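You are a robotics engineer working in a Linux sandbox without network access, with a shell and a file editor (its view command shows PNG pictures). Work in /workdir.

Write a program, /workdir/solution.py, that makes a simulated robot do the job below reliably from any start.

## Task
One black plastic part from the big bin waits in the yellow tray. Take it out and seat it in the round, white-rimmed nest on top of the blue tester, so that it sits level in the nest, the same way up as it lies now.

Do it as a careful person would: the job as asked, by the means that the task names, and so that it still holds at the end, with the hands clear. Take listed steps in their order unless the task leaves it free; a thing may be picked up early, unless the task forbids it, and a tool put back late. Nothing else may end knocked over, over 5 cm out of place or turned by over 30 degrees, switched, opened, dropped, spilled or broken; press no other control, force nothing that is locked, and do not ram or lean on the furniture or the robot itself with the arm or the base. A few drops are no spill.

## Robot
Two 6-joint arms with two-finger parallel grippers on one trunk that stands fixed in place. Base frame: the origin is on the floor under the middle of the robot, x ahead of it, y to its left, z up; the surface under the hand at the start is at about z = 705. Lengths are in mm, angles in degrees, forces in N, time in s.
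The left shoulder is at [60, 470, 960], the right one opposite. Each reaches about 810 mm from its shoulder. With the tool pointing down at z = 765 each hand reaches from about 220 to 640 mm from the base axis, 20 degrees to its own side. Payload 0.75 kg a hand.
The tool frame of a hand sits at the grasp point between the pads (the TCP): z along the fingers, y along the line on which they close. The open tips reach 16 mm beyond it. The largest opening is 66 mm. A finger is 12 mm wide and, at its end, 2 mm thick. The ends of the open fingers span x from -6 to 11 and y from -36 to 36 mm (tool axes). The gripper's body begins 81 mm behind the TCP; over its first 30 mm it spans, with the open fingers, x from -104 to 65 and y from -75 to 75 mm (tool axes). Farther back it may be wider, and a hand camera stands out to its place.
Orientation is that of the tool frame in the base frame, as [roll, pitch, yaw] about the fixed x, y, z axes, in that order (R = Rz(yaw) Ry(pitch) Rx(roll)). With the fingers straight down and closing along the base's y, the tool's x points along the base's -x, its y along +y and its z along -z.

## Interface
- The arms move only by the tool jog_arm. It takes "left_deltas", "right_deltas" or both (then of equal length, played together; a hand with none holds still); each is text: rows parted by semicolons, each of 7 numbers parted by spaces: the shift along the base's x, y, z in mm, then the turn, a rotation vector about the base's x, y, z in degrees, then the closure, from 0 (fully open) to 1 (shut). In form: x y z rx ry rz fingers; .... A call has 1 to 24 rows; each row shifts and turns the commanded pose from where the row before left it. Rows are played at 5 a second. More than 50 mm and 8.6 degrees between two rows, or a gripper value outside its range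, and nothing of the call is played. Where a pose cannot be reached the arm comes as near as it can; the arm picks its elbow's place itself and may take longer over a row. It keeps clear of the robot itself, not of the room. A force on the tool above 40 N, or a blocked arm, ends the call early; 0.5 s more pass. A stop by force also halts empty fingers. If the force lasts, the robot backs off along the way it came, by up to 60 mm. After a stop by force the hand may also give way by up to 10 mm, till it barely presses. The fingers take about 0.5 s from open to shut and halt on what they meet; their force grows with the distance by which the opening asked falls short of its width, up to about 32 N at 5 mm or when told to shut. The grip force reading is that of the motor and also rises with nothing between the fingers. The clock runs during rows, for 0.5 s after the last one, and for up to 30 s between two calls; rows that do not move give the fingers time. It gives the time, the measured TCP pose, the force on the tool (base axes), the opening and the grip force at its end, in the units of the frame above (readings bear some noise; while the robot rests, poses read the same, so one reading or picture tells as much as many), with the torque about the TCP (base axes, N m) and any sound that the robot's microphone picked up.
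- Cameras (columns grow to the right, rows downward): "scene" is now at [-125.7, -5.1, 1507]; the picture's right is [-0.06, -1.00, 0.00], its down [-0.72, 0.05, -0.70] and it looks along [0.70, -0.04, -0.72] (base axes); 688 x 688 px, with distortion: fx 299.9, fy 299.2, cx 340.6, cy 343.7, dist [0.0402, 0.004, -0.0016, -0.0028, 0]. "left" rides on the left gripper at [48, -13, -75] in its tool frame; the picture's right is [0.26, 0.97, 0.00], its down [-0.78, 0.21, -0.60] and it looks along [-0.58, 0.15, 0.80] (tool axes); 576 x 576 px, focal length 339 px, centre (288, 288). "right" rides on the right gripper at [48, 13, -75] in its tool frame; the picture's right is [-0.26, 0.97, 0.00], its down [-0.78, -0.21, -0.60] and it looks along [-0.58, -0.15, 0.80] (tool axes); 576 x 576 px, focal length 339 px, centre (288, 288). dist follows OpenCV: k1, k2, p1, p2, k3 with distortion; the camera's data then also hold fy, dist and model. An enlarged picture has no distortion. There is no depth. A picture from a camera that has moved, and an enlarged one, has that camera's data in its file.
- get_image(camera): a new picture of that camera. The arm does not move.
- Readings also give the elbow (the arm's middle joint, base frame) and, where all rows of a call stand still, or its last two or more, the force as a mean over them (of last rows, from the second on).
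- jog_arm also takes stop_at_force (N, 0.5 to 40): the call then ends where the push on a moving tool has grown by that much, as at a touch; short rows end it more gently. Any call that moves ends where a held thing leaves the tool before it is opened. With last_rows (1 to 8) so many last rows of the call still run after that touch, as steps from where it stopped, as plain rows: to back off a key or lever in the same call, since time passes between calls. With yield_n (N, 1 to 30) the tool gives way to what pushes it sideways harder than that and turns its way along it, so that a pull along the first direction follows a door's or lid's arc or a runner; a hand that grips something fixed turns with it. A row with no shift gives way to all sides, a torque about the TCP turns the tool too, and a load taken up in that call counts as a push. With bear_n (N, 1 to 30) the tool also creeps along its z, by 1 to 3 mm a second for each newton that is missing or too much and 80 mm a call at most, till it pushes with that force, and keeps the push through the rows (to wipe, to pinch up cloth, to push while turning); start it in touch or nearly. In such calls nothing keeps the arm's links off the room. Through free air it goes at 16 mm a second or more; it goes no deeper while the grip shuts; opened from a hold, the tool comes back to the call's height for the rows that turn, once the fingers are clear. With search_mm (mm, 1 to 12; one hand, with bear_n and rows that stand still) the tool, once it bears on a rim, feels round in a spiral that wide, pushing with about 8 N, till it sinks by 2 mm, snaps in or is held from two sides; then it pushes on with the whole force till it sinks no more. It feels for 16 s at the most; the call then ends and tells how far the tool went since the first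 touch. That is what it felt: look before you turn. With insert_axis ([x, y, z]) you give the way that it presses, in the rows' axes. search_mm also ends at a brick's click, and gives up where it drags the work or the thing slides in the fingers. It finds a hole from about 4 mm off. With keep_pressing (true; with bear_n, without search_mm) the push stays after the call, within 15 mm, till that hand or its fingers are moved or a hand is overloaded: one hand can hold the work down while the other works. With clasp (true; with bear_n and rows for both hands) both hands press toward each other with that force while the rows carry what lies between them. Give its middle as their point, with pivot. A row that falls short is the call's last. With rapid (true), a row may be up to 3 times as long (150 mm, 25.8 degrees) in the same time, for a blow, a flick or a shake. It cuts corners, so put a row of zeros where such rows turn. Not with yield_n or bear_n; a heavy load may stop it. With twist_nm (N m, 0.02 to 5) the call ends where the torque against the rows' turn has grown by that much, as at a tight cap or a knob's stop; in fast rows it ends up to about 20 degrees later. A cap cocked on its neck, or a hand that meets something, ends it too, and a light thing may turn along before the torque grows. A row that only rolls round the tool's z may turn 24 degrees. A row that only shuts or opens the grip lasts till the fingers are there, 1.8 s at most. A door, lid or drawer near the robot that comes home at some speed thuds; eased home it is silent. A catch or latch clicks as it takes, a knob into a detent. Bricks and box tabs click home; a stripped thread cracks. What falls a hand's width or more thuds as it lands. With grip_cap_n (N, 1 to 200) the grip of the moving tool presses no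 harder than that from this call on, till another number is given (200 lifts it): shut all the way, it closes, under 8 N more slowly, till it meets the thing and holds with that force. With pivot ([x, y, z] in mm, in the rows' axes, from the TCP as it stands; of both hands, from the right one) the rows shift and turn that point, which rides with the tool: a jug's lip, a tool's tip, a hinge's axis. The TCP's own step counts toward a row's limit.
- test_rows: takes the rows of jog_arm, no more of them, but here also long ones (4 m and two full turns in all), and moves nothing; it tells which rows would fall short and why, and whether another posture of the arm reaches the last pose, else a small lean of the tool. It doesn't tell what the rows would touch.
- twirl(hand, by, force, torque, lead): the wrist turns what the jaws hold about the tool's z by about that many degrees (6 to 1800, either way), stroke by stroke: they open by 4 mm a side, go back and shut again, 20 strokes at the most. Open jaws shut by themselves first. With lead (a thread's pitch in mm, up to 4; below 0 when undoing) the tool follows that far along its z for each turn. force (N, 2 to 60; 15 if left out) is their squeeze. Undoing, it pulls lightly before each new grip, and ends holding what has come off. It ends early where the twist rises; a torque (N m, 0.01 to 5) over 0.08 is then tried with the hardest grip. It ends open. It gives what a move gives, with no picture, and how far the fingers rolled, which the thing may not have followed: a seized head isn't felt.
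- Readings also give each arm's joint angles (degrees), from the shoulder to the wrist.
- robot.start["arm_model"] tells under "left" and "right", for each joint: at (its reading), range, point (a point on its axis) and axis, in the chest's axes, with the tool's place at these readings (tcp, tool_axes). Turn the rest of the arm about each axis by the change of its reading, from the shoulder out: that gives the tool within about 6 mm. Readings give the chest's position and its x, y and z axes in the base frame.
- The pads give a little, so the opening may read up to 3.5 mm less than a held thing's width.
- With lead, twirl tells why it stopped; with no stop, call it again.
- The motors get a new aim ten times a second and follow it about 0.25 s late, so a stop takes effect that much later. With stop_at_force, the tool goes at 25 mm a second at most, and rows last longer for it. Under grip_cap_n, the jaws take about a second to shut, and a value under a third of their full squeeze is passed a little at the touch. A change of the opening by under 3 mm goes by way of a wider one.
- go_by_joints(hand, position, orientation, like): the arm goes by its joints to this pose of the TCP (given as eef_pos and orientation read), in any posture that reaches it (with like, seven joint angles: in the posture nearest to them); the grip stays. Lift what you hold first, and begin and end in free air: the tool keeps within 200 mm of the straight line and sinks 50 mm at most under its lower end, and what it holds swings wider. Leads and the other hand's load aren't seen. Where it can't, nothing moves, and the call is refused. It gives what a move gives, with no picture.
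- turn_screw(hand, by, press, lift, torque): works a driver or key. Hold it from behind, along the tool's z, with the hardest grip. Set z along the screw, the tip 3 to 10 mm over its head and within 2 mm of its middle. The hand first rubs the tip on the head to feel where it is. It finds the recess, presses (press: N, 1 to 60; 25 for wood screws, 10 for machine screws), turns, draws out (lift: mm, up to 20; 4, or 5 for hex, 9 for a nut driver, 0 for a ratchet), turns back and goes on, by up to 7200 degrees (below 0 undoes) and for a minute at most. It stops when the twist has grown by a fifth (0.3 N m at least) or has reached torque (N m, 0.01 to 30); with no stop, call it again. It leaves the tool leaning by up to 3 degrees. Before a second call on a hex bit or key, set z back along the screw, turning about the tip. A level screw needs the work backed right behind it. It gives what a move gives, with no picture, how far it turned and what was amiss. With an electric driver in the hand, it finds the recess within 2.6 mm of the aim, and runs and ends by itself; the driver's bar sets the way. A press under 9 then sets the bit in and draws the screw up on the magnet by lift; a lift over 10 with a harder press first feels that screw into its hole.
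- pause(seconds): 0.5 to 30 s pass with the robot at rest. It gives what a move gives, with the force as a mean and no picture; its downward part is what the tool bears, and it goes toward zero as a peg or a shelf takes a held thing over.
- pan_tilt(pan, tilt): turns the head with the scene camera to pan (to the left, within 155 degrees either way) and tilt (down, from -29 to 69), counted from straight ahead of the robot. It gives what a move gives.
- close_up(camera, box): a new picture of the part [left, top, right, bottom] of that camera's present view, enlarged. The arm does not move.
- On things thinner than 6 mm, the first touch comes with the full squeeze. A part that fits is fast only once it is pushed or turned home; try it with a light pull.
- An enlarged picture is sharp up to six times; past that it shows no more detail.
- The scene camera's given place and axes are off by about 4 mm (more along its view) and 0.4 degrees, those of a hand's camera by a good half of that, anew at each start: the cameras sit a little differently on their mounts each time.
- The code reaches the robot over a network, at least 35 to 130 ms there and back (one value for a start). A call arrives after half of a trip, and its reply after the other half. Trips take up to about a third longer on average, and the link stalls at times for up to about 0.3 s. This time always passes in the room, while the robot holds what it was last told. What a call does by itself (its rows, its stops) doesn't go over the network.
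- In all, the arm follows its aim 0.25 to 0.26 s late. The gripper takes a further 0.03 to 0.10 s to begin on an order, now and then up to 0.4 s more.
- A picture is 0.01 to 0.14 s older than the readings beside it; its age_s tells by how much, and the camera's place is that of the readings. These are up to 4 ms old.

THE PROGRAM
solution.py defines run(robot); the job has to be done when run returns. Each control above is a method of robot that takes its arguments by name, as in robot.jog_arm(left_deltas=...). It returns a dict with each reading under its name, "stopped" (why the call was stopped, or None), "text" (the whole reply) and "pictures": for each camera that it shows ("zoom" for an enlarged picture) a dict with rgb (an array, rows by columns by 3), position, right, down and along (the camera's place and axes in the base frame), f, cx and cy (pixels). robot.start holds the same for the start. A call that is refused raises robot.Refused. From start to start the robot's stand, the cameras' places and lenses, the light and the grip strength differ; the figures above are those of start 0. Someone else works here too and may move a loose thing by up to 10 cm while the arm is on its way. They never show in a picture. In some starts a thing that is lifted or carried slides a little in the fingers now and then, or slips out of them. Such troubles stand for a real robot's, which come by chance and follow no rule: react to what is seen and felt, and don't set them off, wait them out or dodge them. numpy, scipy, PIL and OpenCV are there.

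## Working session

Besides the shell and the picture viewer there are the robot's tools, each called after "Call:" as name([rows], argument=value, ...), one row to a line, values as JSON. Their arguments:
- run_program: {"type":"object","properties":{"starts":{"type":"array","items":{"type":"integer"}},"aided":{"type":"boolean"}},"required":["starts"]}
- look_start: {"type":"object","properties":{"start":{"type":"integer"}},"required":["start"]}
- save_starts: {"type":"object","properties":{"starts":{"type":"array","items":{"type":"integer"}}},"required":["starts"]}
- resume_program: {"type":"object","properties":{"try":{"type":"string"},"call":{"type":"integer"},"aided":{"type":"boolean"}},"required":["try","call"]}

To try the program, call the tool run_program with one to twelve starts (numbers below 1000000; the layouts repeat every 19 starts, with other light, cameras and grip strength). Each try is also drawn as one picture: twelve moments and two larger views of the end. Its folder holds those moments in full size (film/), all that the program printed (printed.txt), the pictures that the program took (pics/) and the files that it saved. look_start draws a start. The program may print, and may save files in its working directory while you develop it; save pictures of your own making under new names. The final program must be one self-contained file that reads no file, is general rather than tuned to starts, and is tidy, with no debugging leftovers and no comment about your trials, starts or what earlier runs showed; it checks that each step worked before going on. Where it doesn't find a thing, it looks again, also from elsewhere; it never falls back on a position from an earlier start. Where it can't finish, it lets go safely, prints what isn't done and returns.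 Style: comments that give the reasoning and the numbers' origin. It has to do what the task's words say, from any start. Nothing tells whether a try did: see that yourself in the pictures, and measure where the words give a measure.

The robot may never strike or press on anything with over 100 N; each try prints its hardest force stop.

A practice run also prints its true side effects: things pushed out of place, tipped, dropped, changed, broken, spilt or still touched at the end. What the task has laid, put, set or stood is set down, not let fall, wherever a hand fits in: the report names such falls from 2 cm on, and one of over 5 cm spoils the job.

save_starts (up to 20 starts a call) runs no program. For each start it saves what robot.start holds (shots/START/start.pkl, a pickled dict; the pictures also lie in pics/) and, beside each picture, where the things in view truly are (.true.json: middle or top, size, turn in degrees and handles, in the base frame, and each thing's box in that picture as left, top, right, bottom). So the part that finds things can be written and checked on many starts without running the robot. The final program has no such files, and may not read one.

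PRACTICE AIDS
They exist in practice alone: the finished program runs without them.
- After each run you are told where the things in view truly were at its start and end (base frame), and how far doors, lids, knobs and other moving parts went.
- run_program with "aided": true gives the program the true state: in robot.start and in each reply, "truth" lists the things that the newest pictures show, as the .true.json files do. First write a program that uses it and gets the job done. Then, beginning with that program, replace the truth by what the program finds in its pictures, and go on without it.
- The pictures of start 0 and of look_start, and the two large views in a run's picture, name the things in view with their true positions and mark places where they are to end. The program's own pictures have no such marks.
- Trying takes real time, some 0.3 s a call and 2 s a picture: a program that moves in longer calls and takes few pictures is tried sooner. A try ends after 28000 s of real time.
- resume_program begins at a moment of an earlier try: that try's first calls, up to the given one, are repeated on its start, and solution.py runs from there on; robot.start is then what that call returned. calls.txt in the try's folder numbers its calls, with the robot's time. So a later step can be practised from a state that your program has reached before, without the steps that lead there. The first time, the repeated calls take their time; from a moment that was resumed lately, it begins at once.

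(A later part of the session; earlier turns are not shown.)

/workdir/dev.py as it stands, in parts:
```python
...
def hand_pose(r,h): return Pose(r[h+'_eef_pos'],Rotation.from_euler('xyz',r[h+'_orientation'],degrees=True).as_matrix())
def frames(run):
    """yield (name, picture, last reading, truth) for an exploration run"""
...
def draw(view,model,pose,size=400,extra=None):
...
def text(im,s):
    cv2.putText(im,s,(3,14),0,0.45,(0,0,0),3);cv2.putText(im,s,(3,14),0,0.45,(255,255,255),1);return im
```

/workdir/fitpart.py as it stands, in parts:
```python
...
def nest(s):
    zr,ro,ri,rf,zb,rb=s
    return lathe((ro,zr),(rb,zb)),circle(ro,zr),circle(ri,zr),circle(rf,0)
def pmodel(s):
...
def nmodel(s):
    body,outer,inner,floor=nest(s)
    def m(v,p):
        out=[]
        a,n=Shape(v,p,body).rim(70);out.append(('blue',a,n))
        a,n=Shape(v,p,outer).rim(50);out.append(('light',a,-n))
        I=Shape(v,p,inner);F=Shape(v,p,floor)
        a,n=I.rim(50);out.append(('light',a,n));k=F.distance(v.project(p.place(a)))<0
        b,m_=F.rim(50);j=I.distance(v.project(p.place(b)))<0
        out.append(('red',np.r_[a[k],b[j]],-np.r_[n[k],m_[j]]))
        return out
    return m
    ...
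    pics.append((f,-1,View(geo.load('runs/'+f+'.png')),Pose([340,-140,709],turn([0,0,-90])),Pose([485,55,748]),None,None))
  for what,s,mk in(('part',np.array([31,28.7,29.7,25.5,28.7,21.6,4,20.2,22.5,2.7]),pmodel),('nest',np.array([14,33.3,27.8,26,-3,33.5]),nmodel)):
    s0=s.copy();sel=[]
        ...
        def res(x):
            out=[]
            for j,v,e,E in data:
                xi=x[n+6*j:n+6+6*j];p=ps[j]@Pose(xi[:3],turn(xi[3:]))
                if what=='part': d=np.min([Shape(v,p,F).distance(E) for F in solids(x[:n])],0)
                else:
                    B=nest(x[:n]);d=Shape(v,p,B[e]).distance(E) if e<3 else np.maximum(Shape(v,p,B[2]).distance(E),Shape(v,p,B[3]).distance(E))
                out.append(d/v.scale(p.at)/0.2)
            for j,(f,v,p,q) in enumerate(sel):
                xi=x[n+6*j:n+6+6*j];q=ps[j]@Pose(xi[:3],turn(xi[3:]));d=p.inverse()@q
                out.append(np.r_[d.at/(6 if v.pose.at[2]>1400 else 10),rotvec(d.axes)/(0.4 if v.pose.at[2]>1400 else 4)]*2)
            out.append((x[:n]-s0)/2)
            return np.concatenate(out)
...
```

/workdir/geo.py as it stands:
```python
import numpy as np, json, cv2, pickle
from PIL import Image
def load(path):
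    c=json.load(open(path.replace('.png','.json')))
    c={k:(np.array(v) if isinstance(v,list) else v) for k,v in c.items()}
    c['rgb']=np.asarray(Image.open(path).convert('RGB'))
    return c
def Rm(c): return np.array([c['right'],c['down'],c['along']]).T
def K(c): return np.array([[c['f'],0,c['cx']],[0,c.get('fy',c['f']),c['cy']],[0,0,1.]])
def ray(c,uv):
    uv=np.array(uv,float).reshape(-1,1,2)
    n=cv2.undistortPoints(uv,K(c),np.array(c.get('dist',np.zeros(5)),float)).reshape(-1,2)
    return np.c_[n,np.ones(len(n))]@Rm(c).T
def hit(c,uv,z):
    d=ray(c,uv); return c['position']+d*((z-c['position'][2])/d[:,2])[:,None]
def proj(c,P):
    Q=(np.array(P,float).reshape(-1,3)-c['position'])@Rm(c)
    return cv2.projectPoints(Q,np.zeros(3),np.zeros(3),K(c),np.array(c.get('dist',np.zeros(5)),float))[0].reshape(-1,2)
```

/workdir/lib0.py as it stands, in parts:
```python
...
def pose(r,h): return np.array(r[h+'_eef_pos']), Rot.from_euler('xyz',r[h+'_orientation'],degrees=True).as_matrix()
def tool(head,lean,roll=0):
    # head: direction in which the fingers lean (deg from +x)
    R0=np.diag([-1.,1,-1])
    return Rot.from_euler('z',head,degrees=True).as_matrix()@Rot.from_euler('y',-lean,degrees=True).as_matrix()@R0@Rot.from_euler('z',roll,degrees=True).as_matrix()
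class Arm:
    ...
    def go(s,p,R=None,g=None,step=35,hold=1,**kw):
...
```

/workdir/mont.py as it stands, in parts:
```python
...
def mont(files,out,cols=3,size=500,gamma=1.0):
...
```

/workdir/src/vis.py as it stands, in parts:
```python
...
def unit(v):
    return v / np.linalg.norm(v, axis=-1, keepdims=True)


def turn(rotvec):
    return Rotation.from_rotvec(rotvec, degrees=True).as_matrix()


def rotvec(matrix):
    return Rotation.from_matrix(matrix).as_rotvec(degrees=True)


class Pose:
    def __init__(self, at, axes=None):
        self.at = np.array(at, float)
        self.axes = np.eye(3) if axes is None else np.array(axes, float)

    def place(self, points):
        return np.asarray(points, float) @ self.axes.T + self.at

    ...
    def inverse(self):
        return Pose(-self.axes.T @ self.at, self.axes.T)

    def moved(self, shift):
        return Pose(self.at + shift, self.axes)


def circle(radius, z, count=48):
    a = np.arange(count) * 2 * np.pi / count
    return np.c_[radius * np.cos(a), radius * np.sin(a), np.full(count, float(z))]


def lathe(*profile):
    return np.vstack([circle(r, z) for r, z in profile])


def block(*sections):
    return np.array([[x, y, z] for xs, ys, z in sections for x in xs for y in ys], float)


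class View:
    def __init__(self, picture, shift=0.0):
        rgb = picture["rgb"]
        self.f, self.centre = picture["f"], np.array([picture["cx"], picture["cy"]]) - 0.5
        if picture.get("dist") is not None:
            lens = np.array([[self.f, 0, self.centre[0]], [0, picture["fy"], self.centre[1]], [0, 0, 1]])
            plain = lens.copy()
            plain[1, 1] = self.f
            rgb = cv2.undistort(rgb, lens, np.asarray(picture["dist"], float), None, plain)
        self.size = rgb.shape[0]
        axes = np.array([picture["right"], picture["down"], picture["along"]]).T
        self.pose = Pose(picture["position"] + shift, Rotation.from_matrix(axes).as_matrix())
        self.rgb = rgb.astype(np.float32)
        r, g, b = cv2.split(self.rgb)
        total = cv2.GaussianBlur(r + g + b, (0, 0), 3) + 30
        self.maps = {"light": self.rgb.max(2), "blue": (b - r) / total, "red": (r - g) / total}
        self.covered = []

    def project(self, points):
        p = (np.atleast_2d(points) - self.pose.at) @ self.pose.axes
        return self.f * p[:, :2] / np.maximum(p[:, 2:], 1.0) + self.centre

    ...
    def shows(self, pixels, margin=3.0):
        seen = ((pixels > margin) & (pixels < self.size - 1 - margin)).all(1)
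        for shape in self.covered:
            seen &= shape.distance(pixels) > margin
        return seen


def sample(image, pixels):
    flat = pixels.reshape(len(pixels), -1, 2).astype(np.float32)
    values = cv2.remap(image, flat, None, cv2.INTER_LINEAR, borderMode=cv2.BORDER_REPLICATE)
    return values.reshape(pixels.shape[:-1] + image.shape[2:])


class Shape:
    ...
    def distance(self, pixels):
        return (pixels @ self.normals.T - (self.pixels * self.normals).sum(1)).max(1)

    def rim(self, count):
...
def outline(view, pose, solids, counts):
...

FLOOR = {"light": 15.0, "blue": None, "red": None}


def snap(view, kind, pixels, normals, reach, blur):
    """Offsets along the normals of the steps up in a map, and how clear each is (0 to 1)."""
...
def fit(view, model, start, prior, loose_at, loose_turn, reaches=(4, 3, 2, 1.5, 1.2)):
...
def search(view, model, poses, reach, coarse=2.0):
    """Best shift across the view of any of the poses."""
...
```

View /workdir/pics/m.png

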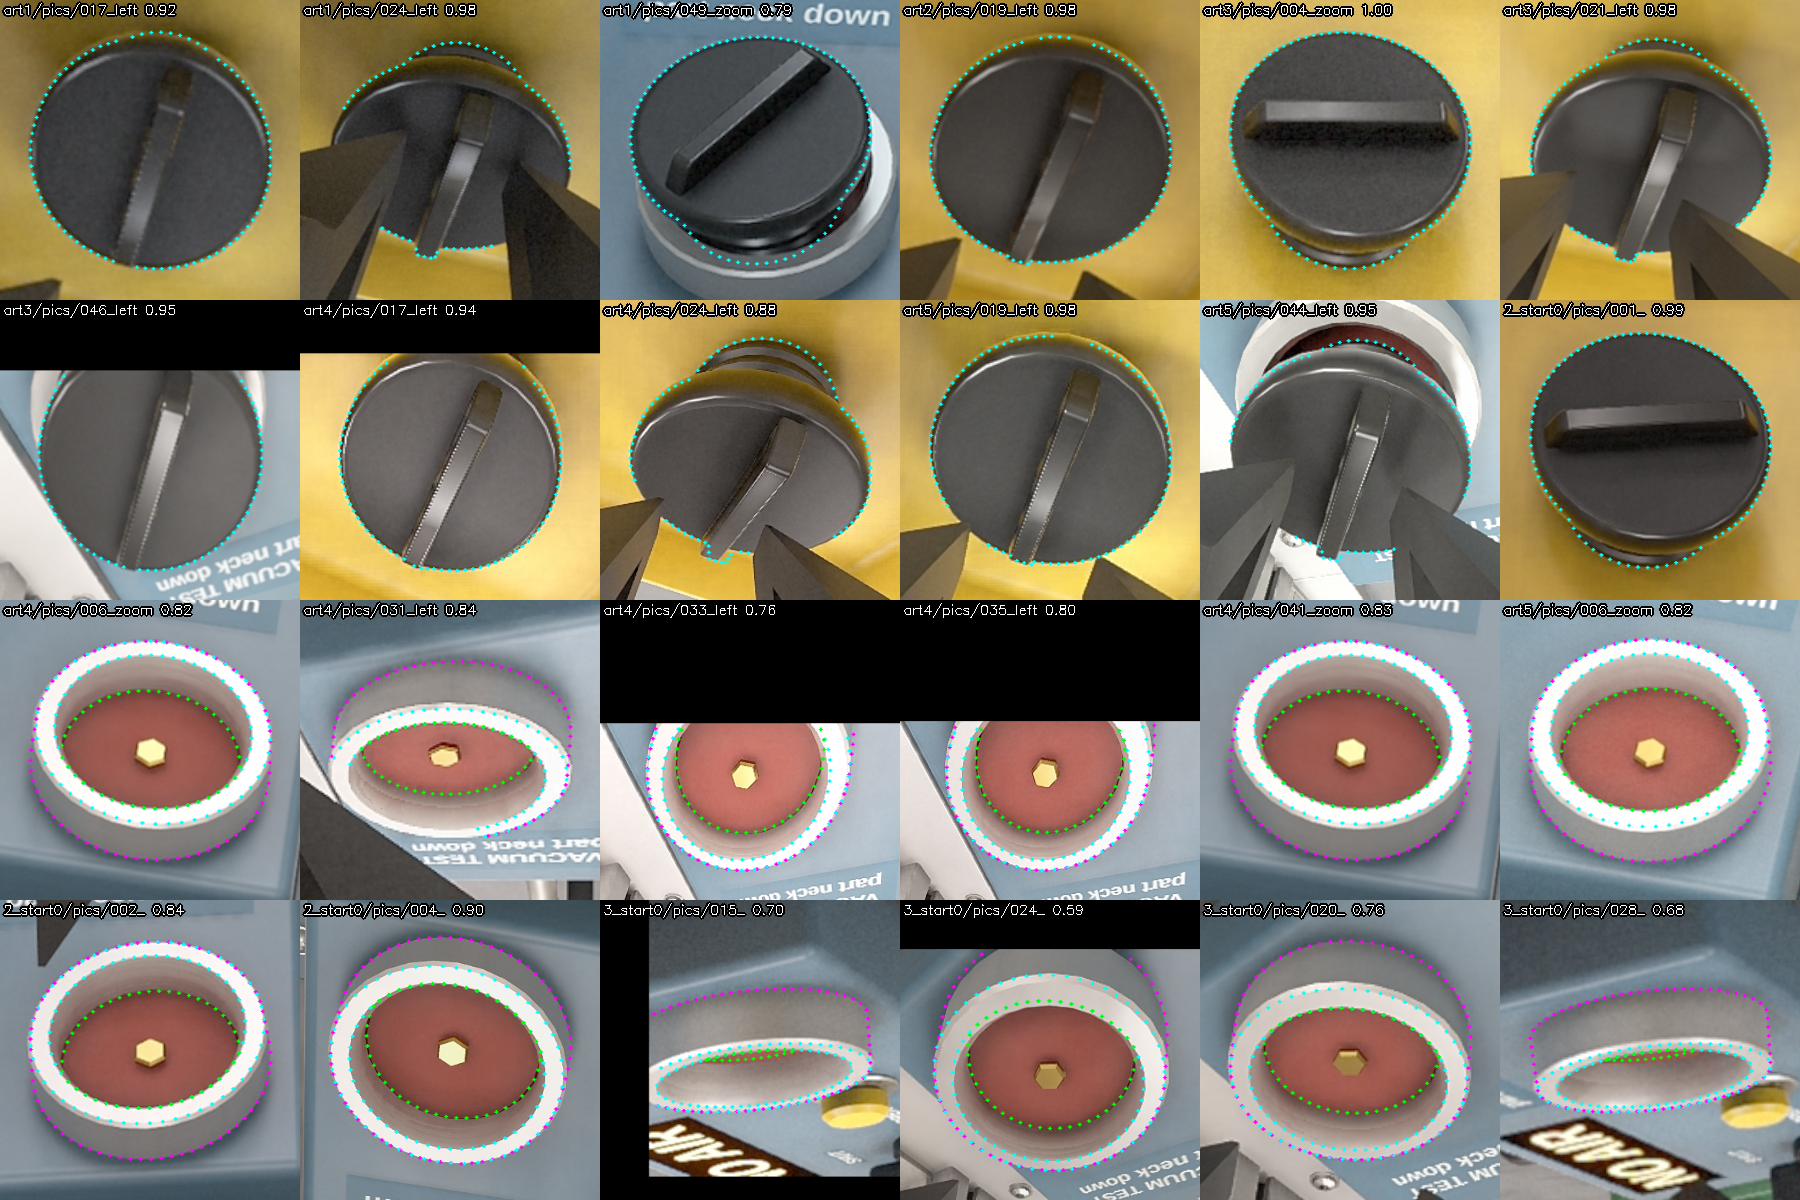

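```bash
cd /workdir; python3 - <<'EOF'
s=open('fitpart.py').read()
s=s.replace("""    zr,ro,ri,rf,zb,rb=s
    return lathe((ro,zr),(rb,zb)),circle(ro,zr),circle(ri,zr),circle(rf,0)""","""    zr,ro,ri,rf,zb,rb,zt=s
    return lathe((ro,zr),(rb,zr-1),(rb,zb)),lathe((ro,zr),(rb,zr-1)),circle(ri,zr),circle(rf,0),circle(rf,zt)""")
s=s.replace("body,outer,inner,floor=nest(s)","body,outer,inner,floor,throat=nest(s)")
s=s.replace("""        a,n=I.rim(50);out.append(('light',a,n));k=F.distance(v.project(p.place(a)))<0
""","""        a,n=I.rim(50);out.append(('light',a,n));I=Shape(v,p,throat);a,n=I.rim(50);k=F.distance(v.project(p.place(a)))<0
""")
s=s.replace("np.maximum(Shape(v,p,B[2]).distance(E),Shape(v,p,B[3]).distance(E))","np.max([Shape(v,p,B[q]).distance(E) for q in(2,3,4)],0)")
s=s.replace("(('part',np.array([31,28.7,29.7,25.5,28.7,21.6,4,20.2,22.5,2.7]),pmodel),('nest',np.array([14,33.3,27.8,26,-3,33.5]),nmodel))","(('nest',np.array([14,33,28,26,-3,34,12]),nmodel),)")
open('fitpart.py','w').write(s)
EOF
python3 fitpart.py
cat > joints.py <<'EOF'
from dev import *
from scipy.optimize import least_squares
def fk(m,chest,q):
    P=Pose(m['tcp'],np.array(m['tool_axes']).T)
    for j in range(6,-1,-1):
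        R=turn(np.array(m['axis'][j])*(q[j]-m['at'][j]));c=np.array(m['point'][j])
        P=Pose(c-R@c,R)@P
    return P.moved(chest)
import re
for i in (0,3):
    log=pickle.load(open(f'runs/004_start{i}/log.pkl','rb'));st=log[0][3];m=st['arm_model']['left']
    cmd=hand_pose(st,'left');qp=np.array(st['left_joint angles'])
    for n,name,kw,r in log:
        if name=='jog_arm' and 'left_deltas' in kw:
            for row in kw['left_deltas'].split(';'):
                w=np.array(row.split(),float);cmd=Pose(cmd.at+w[:3],turn(w[3:6])@cmd.axes)
            q=np.array(r['left_joint angles']);P=hand_pose(r,'left');F=fk(m,st['chest position'],q)
            if r['stopped']: cmd=P
            def res(d):
                G=fk(m,st['chest position'],q+np.insert(d,2,0))
                return np.r_[G.at-F.at-(cmd.at-P.at),3*rotvec(G.axes@F.axes.T@P.axes@cmd.axes.T)]
            d=least_squares(res,np.zeros(6)).x
            print(n,'fkerr',np.round(F.at-P.at,1),'moved',np.delete(q-qp,2).round(1),'cmd-q',d,'STOP' if r['stopped'] else '');qp=q
EOF
python3 joints.py
```

```text
nest 16 [13.86 33.05 27.92 26.08 -1.34 34.11 11.98] 0.10645572909966197
nest 16 [13.79 33.1  27.92 26.08 -1.36 34.11 11.94] 0.09890383397196466
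nest 16 [13.74 33.13 27.91 26.05 -1.39 34.11 11.85] 0.09681761536004796
2 fkerr [-0.  -0.1 -0.1] moved [-22.5 -36.8  47.9   1.1 -11.1 -52.8] cmd-q [ 0.71 -0.36  0.85 -1.04 -1.28  1.08] 
11 fkerr [-0.1  0.1 -0. ] moved [ 0.  -0.1  0.2 -0.1  0.   0.1] cmd-q [ 0.68 -0.24  0.61 -0.94 -1.17  1.02] 
13 fkerr [ 0.1  0.4 -0.1] moved [ 14.1  21.8  -2.   38.7 -36.5 -74.1] cmd-q [ 0.72  0.76 -0.09 -0.41 -2.2   0.51] 
15 fkerr [-0.   0.2 -0.6] moved [ 14.   41.9 -60.3 -16.1   9.5  30.3] cmd-q [ 0.73 -0.21  0.75 -1.53 -1.83  1.26] 
17 fkerr [-0.2 -0.4  0.5] moved [  1.6  11.3 -10.4  -0.5  -1.1   1.3] cmd-q [ 0.55 -0.15  0.57 -1.5  -2.12  1.14] 
19 fkerr [-0.7  0.1 -0.6] moved [ 0.   1.5  0.   0.4 -1.4 -0.6] cmd-q [ 0.55 -0.02  0.46 -1.32 -1.9   0.95] 
21 fkerr [-0.5  0.1 -0.6] moved [ 0.   1.4  0.   0.6 -1.5 -1. ] cmd-q [0. 0. 0. 0. 0. 0.] STOP
23 fkerr [0.4 0.  0.4] moved [-0.1 -0.1  0.1  0.4 -0.2 -0.4] cmd-q [ 0.04  0.01 -0.07 -0.35  0.12  0.31] 
25 fkerr [ 0.6 -0.1  0.4] moved [ 0.  -4.2 -0.7 -2.6  6.4  3.9] cmd-q [ 0.03 -2.07  0.21 -0.24 -0.14  0.14] 
27 fkerr [ 0.5 -0.   0. ] moved [ -7.6 -29.3  52.3 -33.3 -29.6  57.6] cmd-q [-0.54 -0.82  1.04  3.02 -1.57 -2.47] 
29 fkerr [-0.1 -0.   0.2] moved [ -8.3   7.1 -15.8  12.8   6.4 -18.9] cmd-q [-0.55  1.23  0.38  2.52 -0.86 -2.26] 
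31 fkerr [ 0.1  0.4 -0.4] moved [-1.2  1.4  1.   1.7 -2.7 -2.4] cmd-q [-0.41  1.66  0.54  2.65 -1.02 -2.33] 
35 fkerr [-0.   0.4  0.3] moved [ 0.   0.3  0.6  0.  -0.9 -0.1] cmd-q [-0.33  1.48  0.71  2.79 -1.   -2.5 ] 
37 fkerr [-0.4 -0.3 -0.4] moved [ 0.2  2.6  0.3  0.4 -3.5  0. ] cmd-q [0. 0. 0. 0. 0. 0.] STOP
39 fkerr [ 0.1  0.4 -0.5] moved [-0.1  0.   0.   0.3  0.1 -0.2] cmd-q [ 0.04 -0.    0.03 -0.46 -0.13  0.38] 
41 fkerr [-0.   0.2 -0.4] moved [ 0.  -5.5 -2.3 -1.2  9.7  1. ] cmd-q [ 0.04 -1.83  0.46 -0.14 -0.64  0.33] 
43 fkerr [ 0.2  0.  -0.1] moved [-21.  -70.1  57.6  16.3  13.8 -29.3] cmd-q [-0.32 -0.03  1.76  0.39 -1.26 -0.94] 
2 fkerr [ 0.3  0.2 -0.3] moved [-11.  -25.4  37.7   0.6 -11.9 -41. ] cmd-q [ 0.71 -0.76  1.19 -0.63 -1.32  0.77] 
11 fkerr [-0.1 -0.2 -0.3] moved [ 0.  -0.2  0.3  0.1 -0.2 -0.1] cmd-q [ 0.74 -0.6   0.93 -0.63 -1.13  0.81] 
13 fkerr [-0.3  0.1  0.1] moved [ 16.2  22.3  -5.1  27.8 -33.3 -62.6] cmd-q [ 0.79  0.83 -0.49 -0.96 -1.46  0.8 ] 
15 fkerr [-0.2 -0.2 -0.4] moved [  6.3  39.8 -56.2  -8.3  12.6  16.1] cmd-q [ 0.21  0.53 -1.08 -1.2  -0.2   0.69] 
17 fkerr [-0.1  0.2 -0.1] moved [ 1.5 11.3 -9.9 -0.3 -1.5  1.1] cmd-q [ 0.32 -0.01 -0.44 -1.27 -0.59  0.82] 
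19 fkerr [ 0.2  0.  -0.1] moved [ 0.   1.7 -0.3  0.2 -1.3 -0.3] cmd-q [ 0.3  -0.2  -0.15 -1.03 -0.81  0.56] 
21 fkerr [ 0.3 -0.4  0.4] moved [ 0.   0.   0.1  0.2 -0.7 -0.4] cmd-q [0. 0. 0. 0. 0. 0.] STOP
23 fkerr [-0.2  0.   0. ] moved [0.  0.  0.  0.  0.1 0. ] cmd-q [-0.01 -0.02  0.1   0.08 -0.03  0.01] 
25 fkerr [0.1 0.1 0. ] moved [ 0.  -2.7 -3.4 -1.9  7.7  3.1] cmd-q [-0.03 -3.07  2.04  0.23 -0.98 -0.19] 
27 fkerr [ 0.7 -0.   0.6] moved [ -9.8 -27.9  49.2 -24.6 -27.7  54.2] cmd-q [-0.56 -1.46  1.46  1.76 -1.8  -1.54] 
29 fkerr [ 0.1 -0.2  0.3] moved [ -6.7  10.  -19.    5.7   6.6 -10.8] cmd-q [-0.89  0.65  0.82  2.25 -0.95 -2.28] 
31 fkerr [-0.  -0.3  0. ] moved [-0.8  0.6  2.4  0.6 -3.3 -1.3] cmd-q [-0.98  1.    1.01  2.54 -1.17 -2.69] 
35 fkerr [-0.   0.   0.2] moved [-0.3  0.1  0.9  0.3 -1.1 -0.4] cmd-q [-0.92  0.94  1.12  2.57 -1.1  -2.7 ] 
37 fkerr [ 0.2 -0.4  0.7] moved [-0.3  1.2  0.5  0.2 -2.9 -0.3] cmd-q [0. 0. 0. 0. 0. 0.] STOP
39 fkerr [ 0.1 -0.2  0.4] moved [ 0.   0.   0.   0.2  0.2 -0.2] cmd-q [ 0.01  0.04 -0.03 -0.31 -0.11  0.19] 
41 fkerr [0.2 0.3 0. ] moved [ 0.  -4.4 -3.8 -0.1 10.2  0.3] cmd-q [-0.04 -2.07  1.02 -0.25 -0.95 -0.01] 
43 fkerr [ 0.  -0.1 -0.2] moved [ -7.5 -70.   62.1   5.    5.9 -10.2] cmd-q [-1.01 -0.44  1.93  0.34 -1.05 -1.32] 
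```

```bash
cd /workdir; cat src/vis.py lib0.py > solution.py; cat >> solution.py <<'EOF'
def fk(m,chest,q):
    P=Pose(m['tcp'],np.array(m['tool_axes']).T)
    for j in range(6,-1,-1):
        R=turn(np.array(m['axis'][j])*(q[j]-m['at'][j]));c=np.array(m['point'][j])
        P=Pose(c-R@c,R)@P
    return P.moved(chest)
def run(robot):
    st=robot.start
    L=Arm(robot,'left');R=Arm(robot,'right')
    import io,contextlib
    out=[]
    with contextlib.redirect_stdout(io.StringIO()):
        R.go([290,-330,900],tool(30,10));L.go([290,330,980],tool(-30,0))
        for A,p,T in((R,[330,-230,860],tool(40,10)),(L,[330,-20,880],tool(-70,30)),(L,[330,150,880],tool(-45,20))):
            r=A.go(p,T);h=A.h;m=st['arm_model'][h];q0=np.array(r[h+'_joint angles']);qc=q0.copy();rec=[]
            for d in [3,-6,0.5,-0.5,-0.5,6,-0.7,-0.7,-0.7,-0.7,-0.7]:
                a=fk(m,st['chest position'],qc);qc=qc+d*np.array([1,-1,0,-1,1,1,1])*0.8;b=fk(m,st['chest position'],qc)
                r=A.go(A.p+b.at-a.at,b.axes@a.axes.T@A.R)
                rec.append(np.delete((qc-r[h+'_joint angles'])*[1,-1,0,-1,1,1,1],2))
            rec=np.array(rec);out.append((h,(rec[5]-rec[4])/2,rec[6:]-rec[5]))
            if A is R: R.go([290,-400,980],tool(17,0))
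    np.set_printoptions(precision=2)
    for h,d,s in out: print(h,d)
    if abs(st['left_eef_pos'][0]-339.9)<0.2: print(s)
EOF
```

```text
(no output)
```

Call:
run_program(starts=[0,1,2], aided=true)

```text
start 0: the program ran to its end; ended at 48 s after 39 calls; force stops 0; side effects: none; picture: runs/005_start0/film.png
truly, at the start (base frame, mm): black plastic part middle [340.0, -140.0, 729.0], turned -90.0 degrees; tester nest top [485.0, 55.0, 748.0], turned -90.0 degrees; yellow test button middle [485.0, 135.0, 752.0], slid to -0.0 (shut 0.0, open 4.0); tester air valve middle [488.0, 220.0, 758.0], turned to 0.0 degrees (shut 0.0, open 90.0); yellow tray middle [340.0, -140.0, 722.0], turned -90.0 degrees; parts scale tare button middle [452.0, -475.0, 724.0], slid to -0.0 (shut 0.0, open 2.0); parts scale middle [538.0, -420.0, 714.0], turned -90.0 degrees; green tray middle [540.0, 385.0, 722.0], turned -90.0 degrees
truly, at the end (base frame, mm): black plastic part middle [340.0, -140.0, 729.0], turned -90.0 degrees; tester nest top [485.0, 55.0, 748.0], turned -90.0 degrees; yellow test button middle [485.0, 135.0, 752.0], slid to -0.0 (shut 0.0, open 4.0); tester air valve middle [488.0, 220.0, 758.0], turned to 0.0 degrees (shut 0.0, open 90.0); parts scale tare button middle [452.0, -475.0, 724.0], slid to -0.0 (shut 0.0, open 2.0); yellow tray middle [340.0, -140.0, 722.0], turned -90.0 degrees; green tray middle [540.0, 385.0, 722.0], turned -90.0 degrees; parts scale middle [538.0, -420.0, 714.0], turned -90.0 degrees; black plastic part middle [502.0, -598.0, 729.0], turned -70.0 degrees; black plastic part middle [576.0, -600.0, 729.0], turned 30.0 degrees; black plastic part middle [500.0, -690.0, 729.0], turned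 -20.0 degrees; blue tray middle [540.0, -645.0, 722.0], turned -90.0 degrees
truly, parts that move: yellow test button slides from 0 (shut) to 4 (open) mm: -0 at the start, -0 to -0 on the way, -0 at the end; tester air valve turns from 0 (shut) to 90 (open) degrees: 0 at the start, 0 to 0 on the way, 0 at the end; parts scale tare button slides from 0 (shut) to 2 (open) mm: -0 at the start, -0 to -0 on the way, -0 at the end
right [0.15 1.   0.4  0.1  0.3  0.25]
left [-0.05  1.2   0.4   0.75  0.35 -0.6 ]
left [ 0.    1.3   0.    0.55  0.15 -0.2 ]
[[-0.16 -0.56 -0.56 -0.36 -0.56 -0.16]
 [-0.42 -1.12 -0.82 -0.02 -0.62 -0.72]
 [-0.28 -1.68 -0.68 -0.28 -0.48 -0.38]
 [-0.04 -2.24 -0.54 -0.84 -0.44  0.36]
 [-0.2  -2.6  -0.1  -0.6  -0.2  -0.3 ]]

start 1: the program ran to its end; ended at 47 s after 39 calls; force stops 0; side effects: none; picture: runs/005_start1/film.png
truly, at the start (base frame, mm): black plastic part middle [290.0, -40.0, 729.0], turned -90.0 degrees; tester nest top [435.0, 155.0, 748.0], turned -90.0 degrees; tester air valve middle [438.0, 320.0, 758.0], turned to 0.0 degrees (shut 0.0, open 90.0); yellow test button middle [435.0, 235.0, 752.0], slid to -0.0 (shut 0.0, open 4.0); green tray middle [490.0, 485.0, 722.0], turned -90.0 degrees; yellow tray middle [290.0, -40.0, 722.0], turned -90.0 degrees; parts scale middle [488.0, -320.0, 714.0], turned -90.0 degrees; parts scale tare button middle [402.0, -375.0, 724.0], slid to -0.0 (shut 0.0, open 2.0); yellow patch lead middle [783.0, 253.0, 709.0]
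truly, at the end (base frame, mm): black plastic part middle [290.0, -40.0, 729.0], turned -90.0 degrees; tester nest top [435.0, 155.0, 748.0], turned -90.0 degrees; yellow test button middle [435.0, 235.0, 752.0], slid to -0.0 (shut 0.0, open 4.0); tester air valve middle [438.0, 320.0, 758.0], turned to 0.0 degrees (shut 0.0, open 90.0); yellow tray middle [290.0, -40.0, 722.0], turned -90.0 degrees; parts scale tare button middle [402.0, -375.0, 724.0], slid to -0.0 (shut 0.0, open 2.0); black plastic part middle [452.0, -498.0, 729.0], turned -70.0 degrees; parts scale middle [488.0, -320.0, 714.0], turned -90.0 degrees; black plastic part middle [450.0, -590.0, 729.0], turned -20.0 degrees; black plastic part middle [526.0, -500.0, 729.0], turned 30.0 degrees; blue tray middle [490.0, -545.0, 722.0], turned -90.0 degrees; cracked plastic part middle [525.0, -588.0, 729.0], turned -20.0 degrees; green tray middle [490.0, 485.0, 722.0], turned -90.0 degrees
truly, parts that move: tester air valve turns from 0 (shut) to 90 (open) degrees: 0 at the start, 0 to 0 on the way, 0 at the end; yellow test button slides from 0 (shut) to 4 (open) mm: -0 at the start, -0 to -0 on the way, -0 at the end; parts scale tare button slides from 0 (shut) to 2 (open) mm: -0 at the start, -0 to -0 on the way, -0 at the end
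right [0.05 0.9  0.55 0.35 0.25 0.  ]
left [ 0.    1.3   0.15  0.6   0.05 -0.3 ]
left [ 0.    1.05  0.3   0.45 -0.1  -0.35]

start 2: the program ran to its end; ended at 47 s after 39 calls; force stops 0; side effects: none; picture: runs/005_start2/film.png
truly, at the start (base frame, mm): black plastic part middle [340.0, -90.0, 729.0], turned -90.0 degrees; tester nest top [485.0, 105.0, 748.0], turned -90.0 degrees; yellow test button middle [485.0, 185.0, 752.0], slid to -0.0 (shut 0.0, open 4.0); tester air valve middle [488.0, 270.0, 758.0], turned to 0.0 degrees (shut 0.0, open 90.0); yellow tray middle [340.0, -90.0, 722.0], turned -90.0 degrees; green tray middle [540.0, 435.0, 722.0], turned -90.0 degrees; parts scale tare button middle [452.0, -425.0, 724.0], slid to -0.0 (shut 0.0, open 2.0); parts scale middle [538.0, -370.0, 714.0], turned -90.0 degrees
truly, at the end (base frame, mm): black plastic part middle [340.0, -90.0, 729.0], turned -90.0 degrees; tester nest top [485.0, 105.0, 748.0], turned -90.0 degrees; yellow test button middle [485.0, 185.0, 752.0], slid to -0.0 (shut 0.0, open 4.0); tester air valve middle [488.0, 270.0, 758.0], turned to 0.0 degrees (shut 0.0, open 90.0); yellow tray middle [340.0, -90.0, 722.0], turned -90.0 degrees; parts scale tare button middle [452.0, -425.0, 724.0], slid to -0.0 (shut 0.0, open 2.0); black plastic part middle [502.0, -548.0, 729.0], turned -70.0 degrees; parts scale middle [538.0, -370.0, 714.0], turned -90.0 degrees; green tray middle [540.0, 435.0, 722.0], turned -90.0 degrees; black plastic part middle [500.0, -640.0, 729.0], turned -20.0 degrees; black plastic part middle [576.0, -550.0, 729.0], turned 30.0 degrees; blue tray middle [540.0, -595.0, 722.0], turned -90.0 degrees; cracked plastic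 part middle [575.0, -638.0, 729.0], turned -20.0 degrees
truly, parts that move: yellow test button slides from 0 (shut) to 4 (open) mm: -0 at the start, -0 to -0 on the way, -0 at the end; tester air valve turns from 0 (shut) to 90 (open) degrees: 0 at the start, 0 to 0 on the way, 0 at the end; parts scale tare button slides from 0 (shut) to 2 (open) mm: -0 at the start, -0 to -0 on the way, -0 at the end
right [0.2  0.95 0.45 0.15 0.4  0.2 ]
left [ 0.    1.2   0.4   0.55  0.4  -0.35]
left [ 0.05  1.1   0.2   0.45  0.05 -0.2 ]
```

```bash
cd /workdir; python3 - <<'EOF'
s=open('src/vis.py').read()
s=s.replace('''    return Rotation.from_rotvec(rotvec, degrees=True).as_matrix()''','''    return cv2.Rodrigues(np.radians(np.asarray(rotvec, float)))[0]''')
s=s.replace('''    def __init__(self, picture, shift=0.0):''','''    def __init__(self, picture, pose=None):''')
s=s.replace('''Pose(picture["position"] + shift, Rotation''','''pose or Pose(picture["position"], Rotation''')
s=s.replace('''FLOOR = {"light": 15.0, "blue": None, "red": None}\n\n\n''','')
open('src/vis.py','w').write(s)
EOF
cat > src/models.py <<'EOF'


BENCH_Z = 705.0
FLANGE = lathe((28.8, 30.7), (30, 29.8), (30, 25.5), (29, 24))
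NECK = lathe((21.5, 23), (21.5, 4), (20.2, 0))
RIB = block(((-21.5, 21.5), (-2.5, 2.5), 40), ((-27, 27), (-3.5, 3.5), 30.7))
PART = [FLANGE, NECK, RIB]
FLANGE_TOP = 30.7
MIDDLE = np.array([0.0, 0.0, 27.0])

NEST_DEPTH = 13.8
NEST_ABOVE_BENCH = 43.0
RING = lathe((33.1, NEST_DEPTH), (34.1, 12.8), (34.1, -1.5))
RING_TOP = lathe((33.1, NEST_DEPTH), (34.1, 12.8))
RING_MOUTH, RING_THROAT, NEST_FLOOR = circle(27.9, NEST_DEPTH), circle(26, 11.9), circle(26, 0)

FINGER = np.vstack([block(((-1.8, 8.1), (0.1, 2.0), 16)), block(((-16.5, 16.9), (4.2,), -24)),
                    block(((-13.0, 15.9), (20.5,), -24))])
FINGER_ROOT = block(((-16, 28), (0, 27), -42), ((-16, 28), (0, 30), -62))
FULL_GAP = 66.0


def both_fingers(solid, gap):
    return [(solid + [0, gap / 2, 0]) * [1, side, 1] for side in (-1, 1)]


def part_edges(view, pose):
    return [("light", *outline(view, pose, PART, (80, 50, 40)))]


def nest_edges(view, pose):
    ring, ring_normals = Shape(view, pose, RING).rim(60)
    top, top_normals = Shape(view, pose, RING_TOP).rim(40)
    mouth, mouth_normals = Shape(view, pose, RING_MOUTH).rim(40)
    red, red_normals = [], []
    floor, throat = Shape(view, pose, NEST_FLOOR), Shape(view, pose, RING_THROAT)
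    for shape, other in ((floor, throat), (throat, floor)):
        points, normals = shape.rim(50)
        inside = other.distance(view.project(pose.place(points))) < 0
        red.append(points[inside])
        red_normals.append(-normals[inside])
    return [("blue", ring, ring_normals),
            ("light", np.vstack([top, mouth]), np.vstack([-top_normals, mouth_normals])),
            ("red", np.vstack(red), np.vstack(red_normals))]


def finger_edges(gap):
    def edges(view, pose):
        points, normals = outline(view, pose, both_fingers(FINGER, gap), (120, 120))
        near_tip = points[:, 2] > -14
        return [("light", points[near_tip], normals[near_tip])]
    return edges


def rib_turn(view, pose):
    angles = np.radians(np.arange(-90, 90, 1.5))
    along, across = np.meshgrid(np.arange(-17, 17.1, 1.0), np.arange(-9, 9.1, 0.4))
    scores = []
    for a in angles:
        local = np.stack([along * np.cos(a) - across * np.sin(a), along * np.sin(a) + across * np.cos(a),
                          np.full(along.shape, 37.0)], -1)
        pixels = view.project(pose.place(local.reshape(-1, 3))).reshape(along.shape + (2,))
        shade = np.log(sample(view.maps["light"], pixels) + 10)
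        slope = gaussian_filter1d(shade, 1.2, axis=0, order=1)
        scores.append((np.median(slope, 1) ** 2).sum())
    scores = gaussian_filter1d(np.array(scores), 1.0, mode="wrap")
    best = np.argmax(scores)
    return np.degrees(angles[best]), scores[best] / np.median(scores)


def with_rib(view, pose):
    angle, clear = rib_turn(view, pose)
    return Pose(pose.at, pose.axes @ turn([0, 0, angle])), clear


def tilt(pose):
    return np.degrees(np.arccos(np.clip(pose.axes[2, 2], -1, 1)))


def locate(view, edges, guess, reach, loose_turn, depths=(0,)):
    ray = unit(guess.at - view.pose.at)
    _, start = search(view, edges, [guess.moved(ray * d) for d in depths], reach)[0]
    return fit(view, edges, start, guess, max(reach, 3), loose_turn)


MAP_PITCH = 2.0
MAP_X, MAP_Y = np.meshgrid(np.arange(100, 760, MAP_PITCH), np.arange(-600, 600, MAP_PITCH), indexing="ij")


def plan_view(view, z):
    pixels = view.project(np.c_[MAP_X.ravel(), MAP_Y.ravel(), np.full(MAP_X.size, z)])
    seen = view.shows(pixels).reshape(MAP_X.shape)
    rgb = sample(view.rgb, pixels.reshape(MAP_X.shape + (2,))) + 4
    light = rgb.max(2)
    bench = seen & (light > np.median(light[seen]))
    rgb = rgb / np.median((rgb / rgb.mean(2, keepdims=True))[bench], axis=0)
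    return rgb, seen


def band_mean(image, inner, outer):
    steps = np.arange(-(outer // MAP_PITCH), outer // MAP_PITCH + 1) * MAP_PITCH
    radius = np.hypot(*np.meshgrid(steps, steps))
    kernel = ((radius >= inner) & (radius <= outer)).astype(np.float32)
    return cv2.filter2D(image.astype(np.float32), -1, kernel / kernel.sum())


def peaks(score, least, z, count):
    score, found = score.copy(), []
    while len(found) < count and score.max() > least:
        cell = np.unravel_index(np.argmax(score), score.shape)
        found.append(np.array([MAP_X[cell], MAP_Y[cell], z]))
        score[np.hypot(MAP_X - MAP_X[cell], MAP_Y - MAP_Y[cell]) < 50] = -np.inf
    return found


def nest_candidates(view):
    z = BENCH_Z + NEST_ABOVE_BENCH
    rgb, seen = plan_view(view, z)
    r, g, b = cv2.split(rgb / rgb.sum(2, keepdims=True))
    score = np.minimum(band_mean(r - g, 0, 16), 2 * band_mean(b - r, 44, 52))
    return peaks(score * seen, 0.04, z, 3)


def part_candidates(view, allowed, count=4):
    z = BENCH_Z + 28
    rgb, seen = plan_view(view, z)
    light = np.log(rgb.max(2))
    around = np.array([np.roll(band_mean(light, 0, 7), np.round(offset[:2] / MAP_PITCH).astype(int), (0, 1))
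                       for offset in circle(44, 0, 12)])
    score = np.percentile(around, 30, axis=0) - band_mean(light, 0, 20)
    return peaks(score * (seen & allowed), 0.15, z, count)


def find_tray(view):
    rgb, seen = plan_view(view, BENCH_Z + 35)
    r, g, b = cv2.split(rgb)
    yellow = seen & (g > 1.7 * b) & (r > 1.05 * g) & (r < 1.7 * g)
    blobs, _ = cv2.findContours(cv2.morphologyEx(yellow.astype(np.uint8), cv2.MORPH_OPEN, np.ones((3, 3))),
                                cv2.RETR_EXTERNAL, cv2.CHAIN_APPROX_NONE)
    if not blobs:
        return None
    cells = max(blobs, key=cv2.contourArea)[:, 0]
    points = np.c_[MAP_X[cells[:, 1], cells[:, 0]], MAP_Y[cells[:, 1], cells[:, 0]]].astype(np.float32)
    centre, size, angle = cv2.minAreaRect(points)
    if min(size) < 70 or max(size) > 230:
        return None
    axes = turn([0, 0, (angle + 45) % 90 - 45])
    local = points @ axes[:2, :2]
    away = np.sign((centre - view.pose.at[:2]) @ axes[:2, :2])
    middle = (local * away).max(0) * away - 80 * away
    return Pose([*(axes[:2, :2] @ middle), BENCH_Z], axes)
EOF
cat > t1.py <<'EOF'
import dev
from dev import *
exec(open('src/models.py').read())
for i in range(19):
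    st=pickle.load(open(f'shots/{i}/start.pkl','rb'));v=View(st['pictures']['scene'])
    T={t['name']:t for t in json.load(open(f'shots/{i}/pics/000_scene.true.json'))['things']}
    N=nest_candidates(v);tr=find_tray(v)
    P=part_candidates(v,np.hypot(MAP_X-tr.at[0],MAP_Y-tr.at[1])<300)
    print(i,[(n-T['tester nest']['top'])[:2] for n in N],'tray',(tr.at-T['yellow tray']['centre'])[:2],rotvec(tr.axes)[2].round(1),[(p-T['black plastic part']['centre'])[:2] for p in P])
ims=[]
for i in range(6):
    fr=list(frames(f'runs/004_start{i}'));mount=None
    for j,(f,c,r,T) in enumerate(fr):
        if not f.endswith('left.png'): continue
        tp=hand_pose(r,'left');gap=r['left_finger_gap']
        if mount is None:
            v=View(c);m=finger_edges(gap)
            sc,p=search(v,m,[tp.moved(v.pose.axes[:,2]*d) for d in(-5,-2.5,0,2.5,5)],9,1.5)[0]
            p,ag,n=fit(v,m,Pose(p.at,tp.axes),tp,3,0.3,(3,2,1,0.7));mount=p.inverse()@v.pose
        v=View(c,tp@mount);v.covered=[Shape(v,tp,F) for S in(FINGER,FINGER_ROOT) for F in both_fingers(S,gap)]
        P=T['black plastic part'];pp=Pose(np.array(P['centre'])-[0,0,20],turn([0,0,P['yaw']]));N=Pose(T['tester nest']['top'])
        if j<10 or P['tilt']>10 or np.linalg.norm(pp.at-tp.at)>170: continue
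        q,ag,n=locate(v,part_edges,pp,25,4,(-10,0,10));a,cl=rib_turn(v,q)
        s=f'{i} {j} gap {gap:.0f} part in tool {(tp.inverse()@q).at} up {(q.axes[:2,2]*57.3).round(1)} rib {a:.0f} {cl:.0f} ag {ag:.2f} {n}'
        if np.linalg.norm(pp.at-N.at)<60:
            v.covered+=[Shape(v,q,S) for S in PART]
            w,ag,n=locate(v,nest_edges,N,20,4,(-10,0,10));s+=f' | rel {q.at-w.at} true {pp.at-N.at} up {(w.axes[:2,2]*57.3).round(1)} {ag:.2f} {n}'
            if i in(0,3,5) and j<23:
                im=draw(v,lambda v,p:nest_edges(v,p),w,300,extra=(w.inverse()@q).place(part_edges(v,q)[0][1]));ims.append(text(im,f'{i} {j}'))
        if i in(0,3,5): print(s)
mont.mont(ims[:18],'pics/m.png',6,300)
EOF
python3 t1.py
```

```text
0 [array([-5., 17.]), array([ 67., 111.]), array([ 59., 173.])] tray [ 2. 12.] 0.0 [array([0., 6.]), array([ 90., 184.]), array([-106.,  -14.]), array([ 86., 298.])]
1 [array([-1., -1.]), array([69., 87.]), array([ 61., 155.])] tray [ 3.49 -1.74] -1.5 [array([2., 4.]), array([ 94., 174.]), array([  68., -280.]), array([80., 56.])]
2 [array([1., 3.]), array([ 69., 105.]), array([ 65., 161.])] tray [ 8. -2.] 0.0 [array([ 4., -8.]), array([ 96., 172.]), array([-102.,  -40.]), array([  70., -248.])]
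3 [array([-5.,  9.]), array([ 65., 121.]), array([ 65., 171.])] tray [-4.  4.] 0.0 [array([-6.,  8.]), array([188., -52.]), array([ 174., -186.]), array([274., -54.])]
4 [array([-11.,   7.]), array([ 59., 109.])] tray [-4.  0.] 0.0 [array([-6., -2.]), array([238., 154.]), array([ 84., 172.]), array([  54., -282.])]
5 [array([-9.,  7.]), array([ 63., 139.])] tray [-2.  2.] 0.0 [array([-4.,  8.]), array([ 82., 168.]), array([296., -10.]), array([  62., -258.])]
6 [array([3., 5.]), array([ 81., 109.]), array([ 79., 159.])] tray [12. -2.] 0.0 [array([-6., -2.]), array([104., 176.]), array([250., -54.]), array([-98., -40.])]
7 [array([-3.,  7.]), array([71., 95.]), array([ 65., 163.])] tray [3.68 2.89] -1.0 [array([-10.,   6.]), array([244., -16.]), array([ 94., 178.]), array([  64., -234.])]
8 [array([-3.,  5.]), array([69., 95.]), array([ 65., 151.])] tray [2. 4.] 0.0 [array([ 2., -4.]), array([ 90., 172.]), array([  64., -230.]), array([-100.,   -8.])]
9 [array([-1.,  1.]), array([67., 95.]), array([ 65., 153.])] tray [ 6. -2.] 0.0 [array([-2.,  2.]), array([ 192., -116.]), array([202.,  20.]), array([ 254., -170.])]
10 [array([ 3., 11.]), array([ 75., 107.]), array([ 73., 167.])] tray [10.  8.] 0.0 [array([6., 0.]), array([ 98., 180.]), array([-102.,  -32.]), array([  68., -250.])]
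11 [array([-3.,  1.]), array([67., 93.]), array([ 61., 157.])] tray [2. 0.] 0.0 [array([-10.,  -4.]), array([ 90., 172.]), array([  60., -264.]), array([ 90., 276.])]
12 [array([-1., -9.]), array([ 69., 125.])] tray [  4. -12.] 0.0 [array([ 2., -8.]), array([ 92., 164.]), array([  68., -278.]), array([ 88., 264.])]
13 [array([-1., 15.]), array([ 69., 109.]), array([ 69., 173.])] tray [6.59 6.6 ] 1.1 [array([-8., 10.]), array([266., 156.]), array([ 94., 182.]), array([  66., -238.])]
14 [array([-3.,  7.]), array([ 67., 121.])] tray [2. 0.] 0.0 [array([-2., -4.]), array([ 90., 176.]), array([  62., -238.]), array([  60., -288.])]
15 [array([-3., -5.]), array([67., 85.]), array([ 61., 151.])] tray [ 0. -8.] 0.0 [array([ -2., -16.]), array([ 88., 164.]), array([-104.,   -8.]), array([  60., -274.])]
16 [array([1., 1.]), array([75., 99.]), array([ 73., 159.])] tray [ 8. -8.] 0.0 [array([  4., -12.]), array([220., -88.]), array([100., 172.]), array([  66., -252.])]
17 [array([-3., 13.]), array([ 67., 117.]), array([ 61., 169.])] tray [ 2. 12.] 0.0 [array([-2.,  4.]), array([ 88., 182.]), array([  60., -250.]), array([-110.,  -28.])]
18 [array([-11.,   5.]), array([ 57., 141.]), array([61., 85.])] tray [-2.  0.] 0.0 [array([-16.,   2.]), array([ 86., 176.]), array([  58., -260.]), array([-112.,  -30.])]
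0 10 gap 26 part in tool [44.47  1.48 66.28] up [ 3.5 -0.3] rib 4 250 ag 0.94 79
0 11 gap 26 part in tool [37.01  1.36 54.8 ] up [3.4 0.3] rib 3 151 ag 0.97 79
0 12 gap 26 part in tool [30.15  1.86 43.51] up [2.9 0.7] rib 3 26 ag 0.93 71
0 13 gap 5 part in tool [29.68 -1.74 43.52] up [3.2 1.6] rib 4 16 ag 0.95 65
0 14 gap 5 part in tool [29.63 -1.26 43.71] up [3.6 0.2] rib 4 21 ag 0.97 65
0 15 gap 5 part in tool [29.62 -1.09 43.98] up [0.2 0.7] rib 6 33 ag 0.88 66
0 16 gap 5 part in tool [29.9  -1.18 43.72] up [-0.4  2.4] rib 6 19 ag 0.95 66 | rel [-1.53 -6.62 45.95] true [-4. -8. 42.] up [2.3 0.8] 0.86 66
0 17 gap 5 part in tool [29.9  -1.08 43.73] up [-0.8  2.5] rib 6 22 ag 0.95 66 | rel [ 3.43  0.92 30.24] true [ 2. -1. 27.] up [1.2 1. ] 0.69 76
0 20 gap 5 part in tool [29.81 -1.07 43.8 ] up [-1.   2.7] rib 6 17 ag 0.95 65 | rel [ 2.01  1.92 24.35] true [ 1.  1. 21.] up [2.9 1. ] 0.66 93
0 21 gap 5 part in tool [31.25 -1.3  42.61] up [1.4 1.1] rib 6 20 ag 0.75 68 | rel [-0.06  0.12  3.45] true [ 1. -1.  0.] up [3.  1.1] 0.79 78
0 22 gap 26 part in tool [31.36 -1.22 42.86] up [2.4 1.3] rib 3 45 ag 0.70 72 | rel [-0.41  0.14  3.05] true [ 1. -1.  0.] up [3. 1.] 0.79 75
0 23 gap 26 part in tool [55.98 -4.7  88.08] up [2.6 1.2] rib 4 148 ag 0.98 58 | rel [ -5.35   3.94 -12.62] true [ 1. -1.  0.] up [-0.   0.2] 0.13 64
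3 10 gap 26 part in tool [25.19  4.74 64.71] up [1.5 2.6] rib 2 222 ag 0.94 70
3 11 gap 26 part in tool [18.83  4.51 50.88] up [1.5 2.7] rib 2 236 ag 0.95 62
3 12 gap 26 part in tool [20.42  3.41 49.82] up [1.6 2.7] rib 2 221 ag 0.98 63
3 13 gap 5 part in tool [20.5  -0.63 49.95] up [1.2 2.5] rib 4 53 ag 0.95 52
3 14 gap 5 part in tool [20.   -0.22 50.3 ] up [1.4 2.2] rib 3 90 ag 1.00 54
3 15 gap 5 part in tool [20.05  0.02 50.79] up [-2.5  0.4] rib 7 10 ag 0.98 54
3 16 gap 5 part in tool [20.34 -0.36 50.17] up [-2.6  1.8] rib 2 16 ag 0.90 52 | rel [ 0.92 -7.79 36.24] true [  0. -10.  32.] up [1.5 2.2] 0.77 67
3 17 gap 5 part in tool [20.25 -0.39 50.17] up [-3.1  2.3] rib 2 12 ag 0.95 53 | rel [ 1.22 -1.26 20.62] true [ 1. -3. 17.] up [-0.1 -0.2] 0.58 83
3 20 gap 5 part in tool [28.2   0.02 70.88] up [-0.7 -0.1] rib 3 101 ag 0.27 70 | rel [ 2.76  0.68 -7.27] true [ 0.  0. 12.] up [1.2 2.3] 0.84 52
3 21 gap 5 part in tool [25.11 -1.99 46.61] up [-1.1 -0.9] rib 3 17 ag 0.53 57 | rel [-1.19  3.46  4.28] true [3. 0. 0.] up [1.1 2.3] 0.81 57
3 22 gap 27 part in tool [24.49 -2.57 45.22] up [-0.2  0.3] rib 2 185 ag 0.50 65 | rel [-2.31  2.93  5.88] true [3. 0. 0.] up [1.2 2.3] 0.84 60
3 23 gap 27 part in tool [43.01 -5.08 97.61] up [0.1 2.4] rib 2 268 ag 0.96 56 | rel [ -4.08   1.9  -15.73] true [3. 0. 0.] up [-0.5 -0.2] 0.13 75
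5 10 gap 26 part in tool [20.75  3.69 78.36] up [-1.2 -0.6] rib -2 142 ag 0.97 72
5 11 gap 26 part in tool [18.3   2.54 65.14] up [-1.3 -0.3] rib -2 76 ag 0.91 66
5 12 gap 26 part in tool [13.28  3.46 50.5 ] up [-1.1 -0.5] rib -2 136 ag 0.93 60
5 13 gap 5 part in tool [13.4   1.   50.39] up [-0.8 -0.8] rib -2 41 ag 0.96 50
5 14 gap 5 part in tool [13.07  0.95 50.6 ] up [-0. -1.] rib -2 149 ag 0.98 50
5 15 gap 5 part in tool [13.06  0.73 51.24] up [-0.7 -1.3] rib 6 5 ag 0.98 50
5 16 gap 5 part in tool [13.35  0.79 50.54] up [-1.  -0.8] rib 7 10 ag 0.94 51 | rel [-4.15 -5.6  40.25] true [-2. -6. 36.] up [-0.5 -0.8] 0.78 115
5 17 gap 5 part in tool [13.42  0.72 50.49] up [-0.7 -0.7] rib 7 10 ag 0.94 50 | rel [ 0.22 -1.51 24.23] true [ 2. -2. 20.] up [-0.6 -0.9] 0.76 107
5 20 gap 5 part in tool [13.44  0.67 50.45] up [-0.6 -0.6] rib 7 12 ag 0.96 50 | rel [-0.64 -0.14 19.67] true [ 1.  0. 16.] up [-0.7 -1.1] 0.72 101
5 21 gap 5 part in tool [16.97  0.25 60.69] up [-0.4  0.6] rib -4 23 ag 0.40 57 | rel [ 0.89 -1.18 -6.86] true [ 3. -1.  0.] up [-0.7 -1.2] 0.84 64
5 22 gap 26 part in tool [13.62  1.58 50.22] up [-0.9 -1. ] rib -3 173 ag 0.91 59 | rel [ 1.02 -0.07  4.04] true [ 3. -1.  0.] up [-0.6 -1.1] 0.85 96
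5 23 gap 26 part in tool [ 25.1    4.21 105.57] up [-0.6 -1.3] rib -3 264 ag 0.96 80 | rel [1.03 0.05 5.83] true [ 3. -1.  0.] up [-0.5 -0.8] 0.81 79
```

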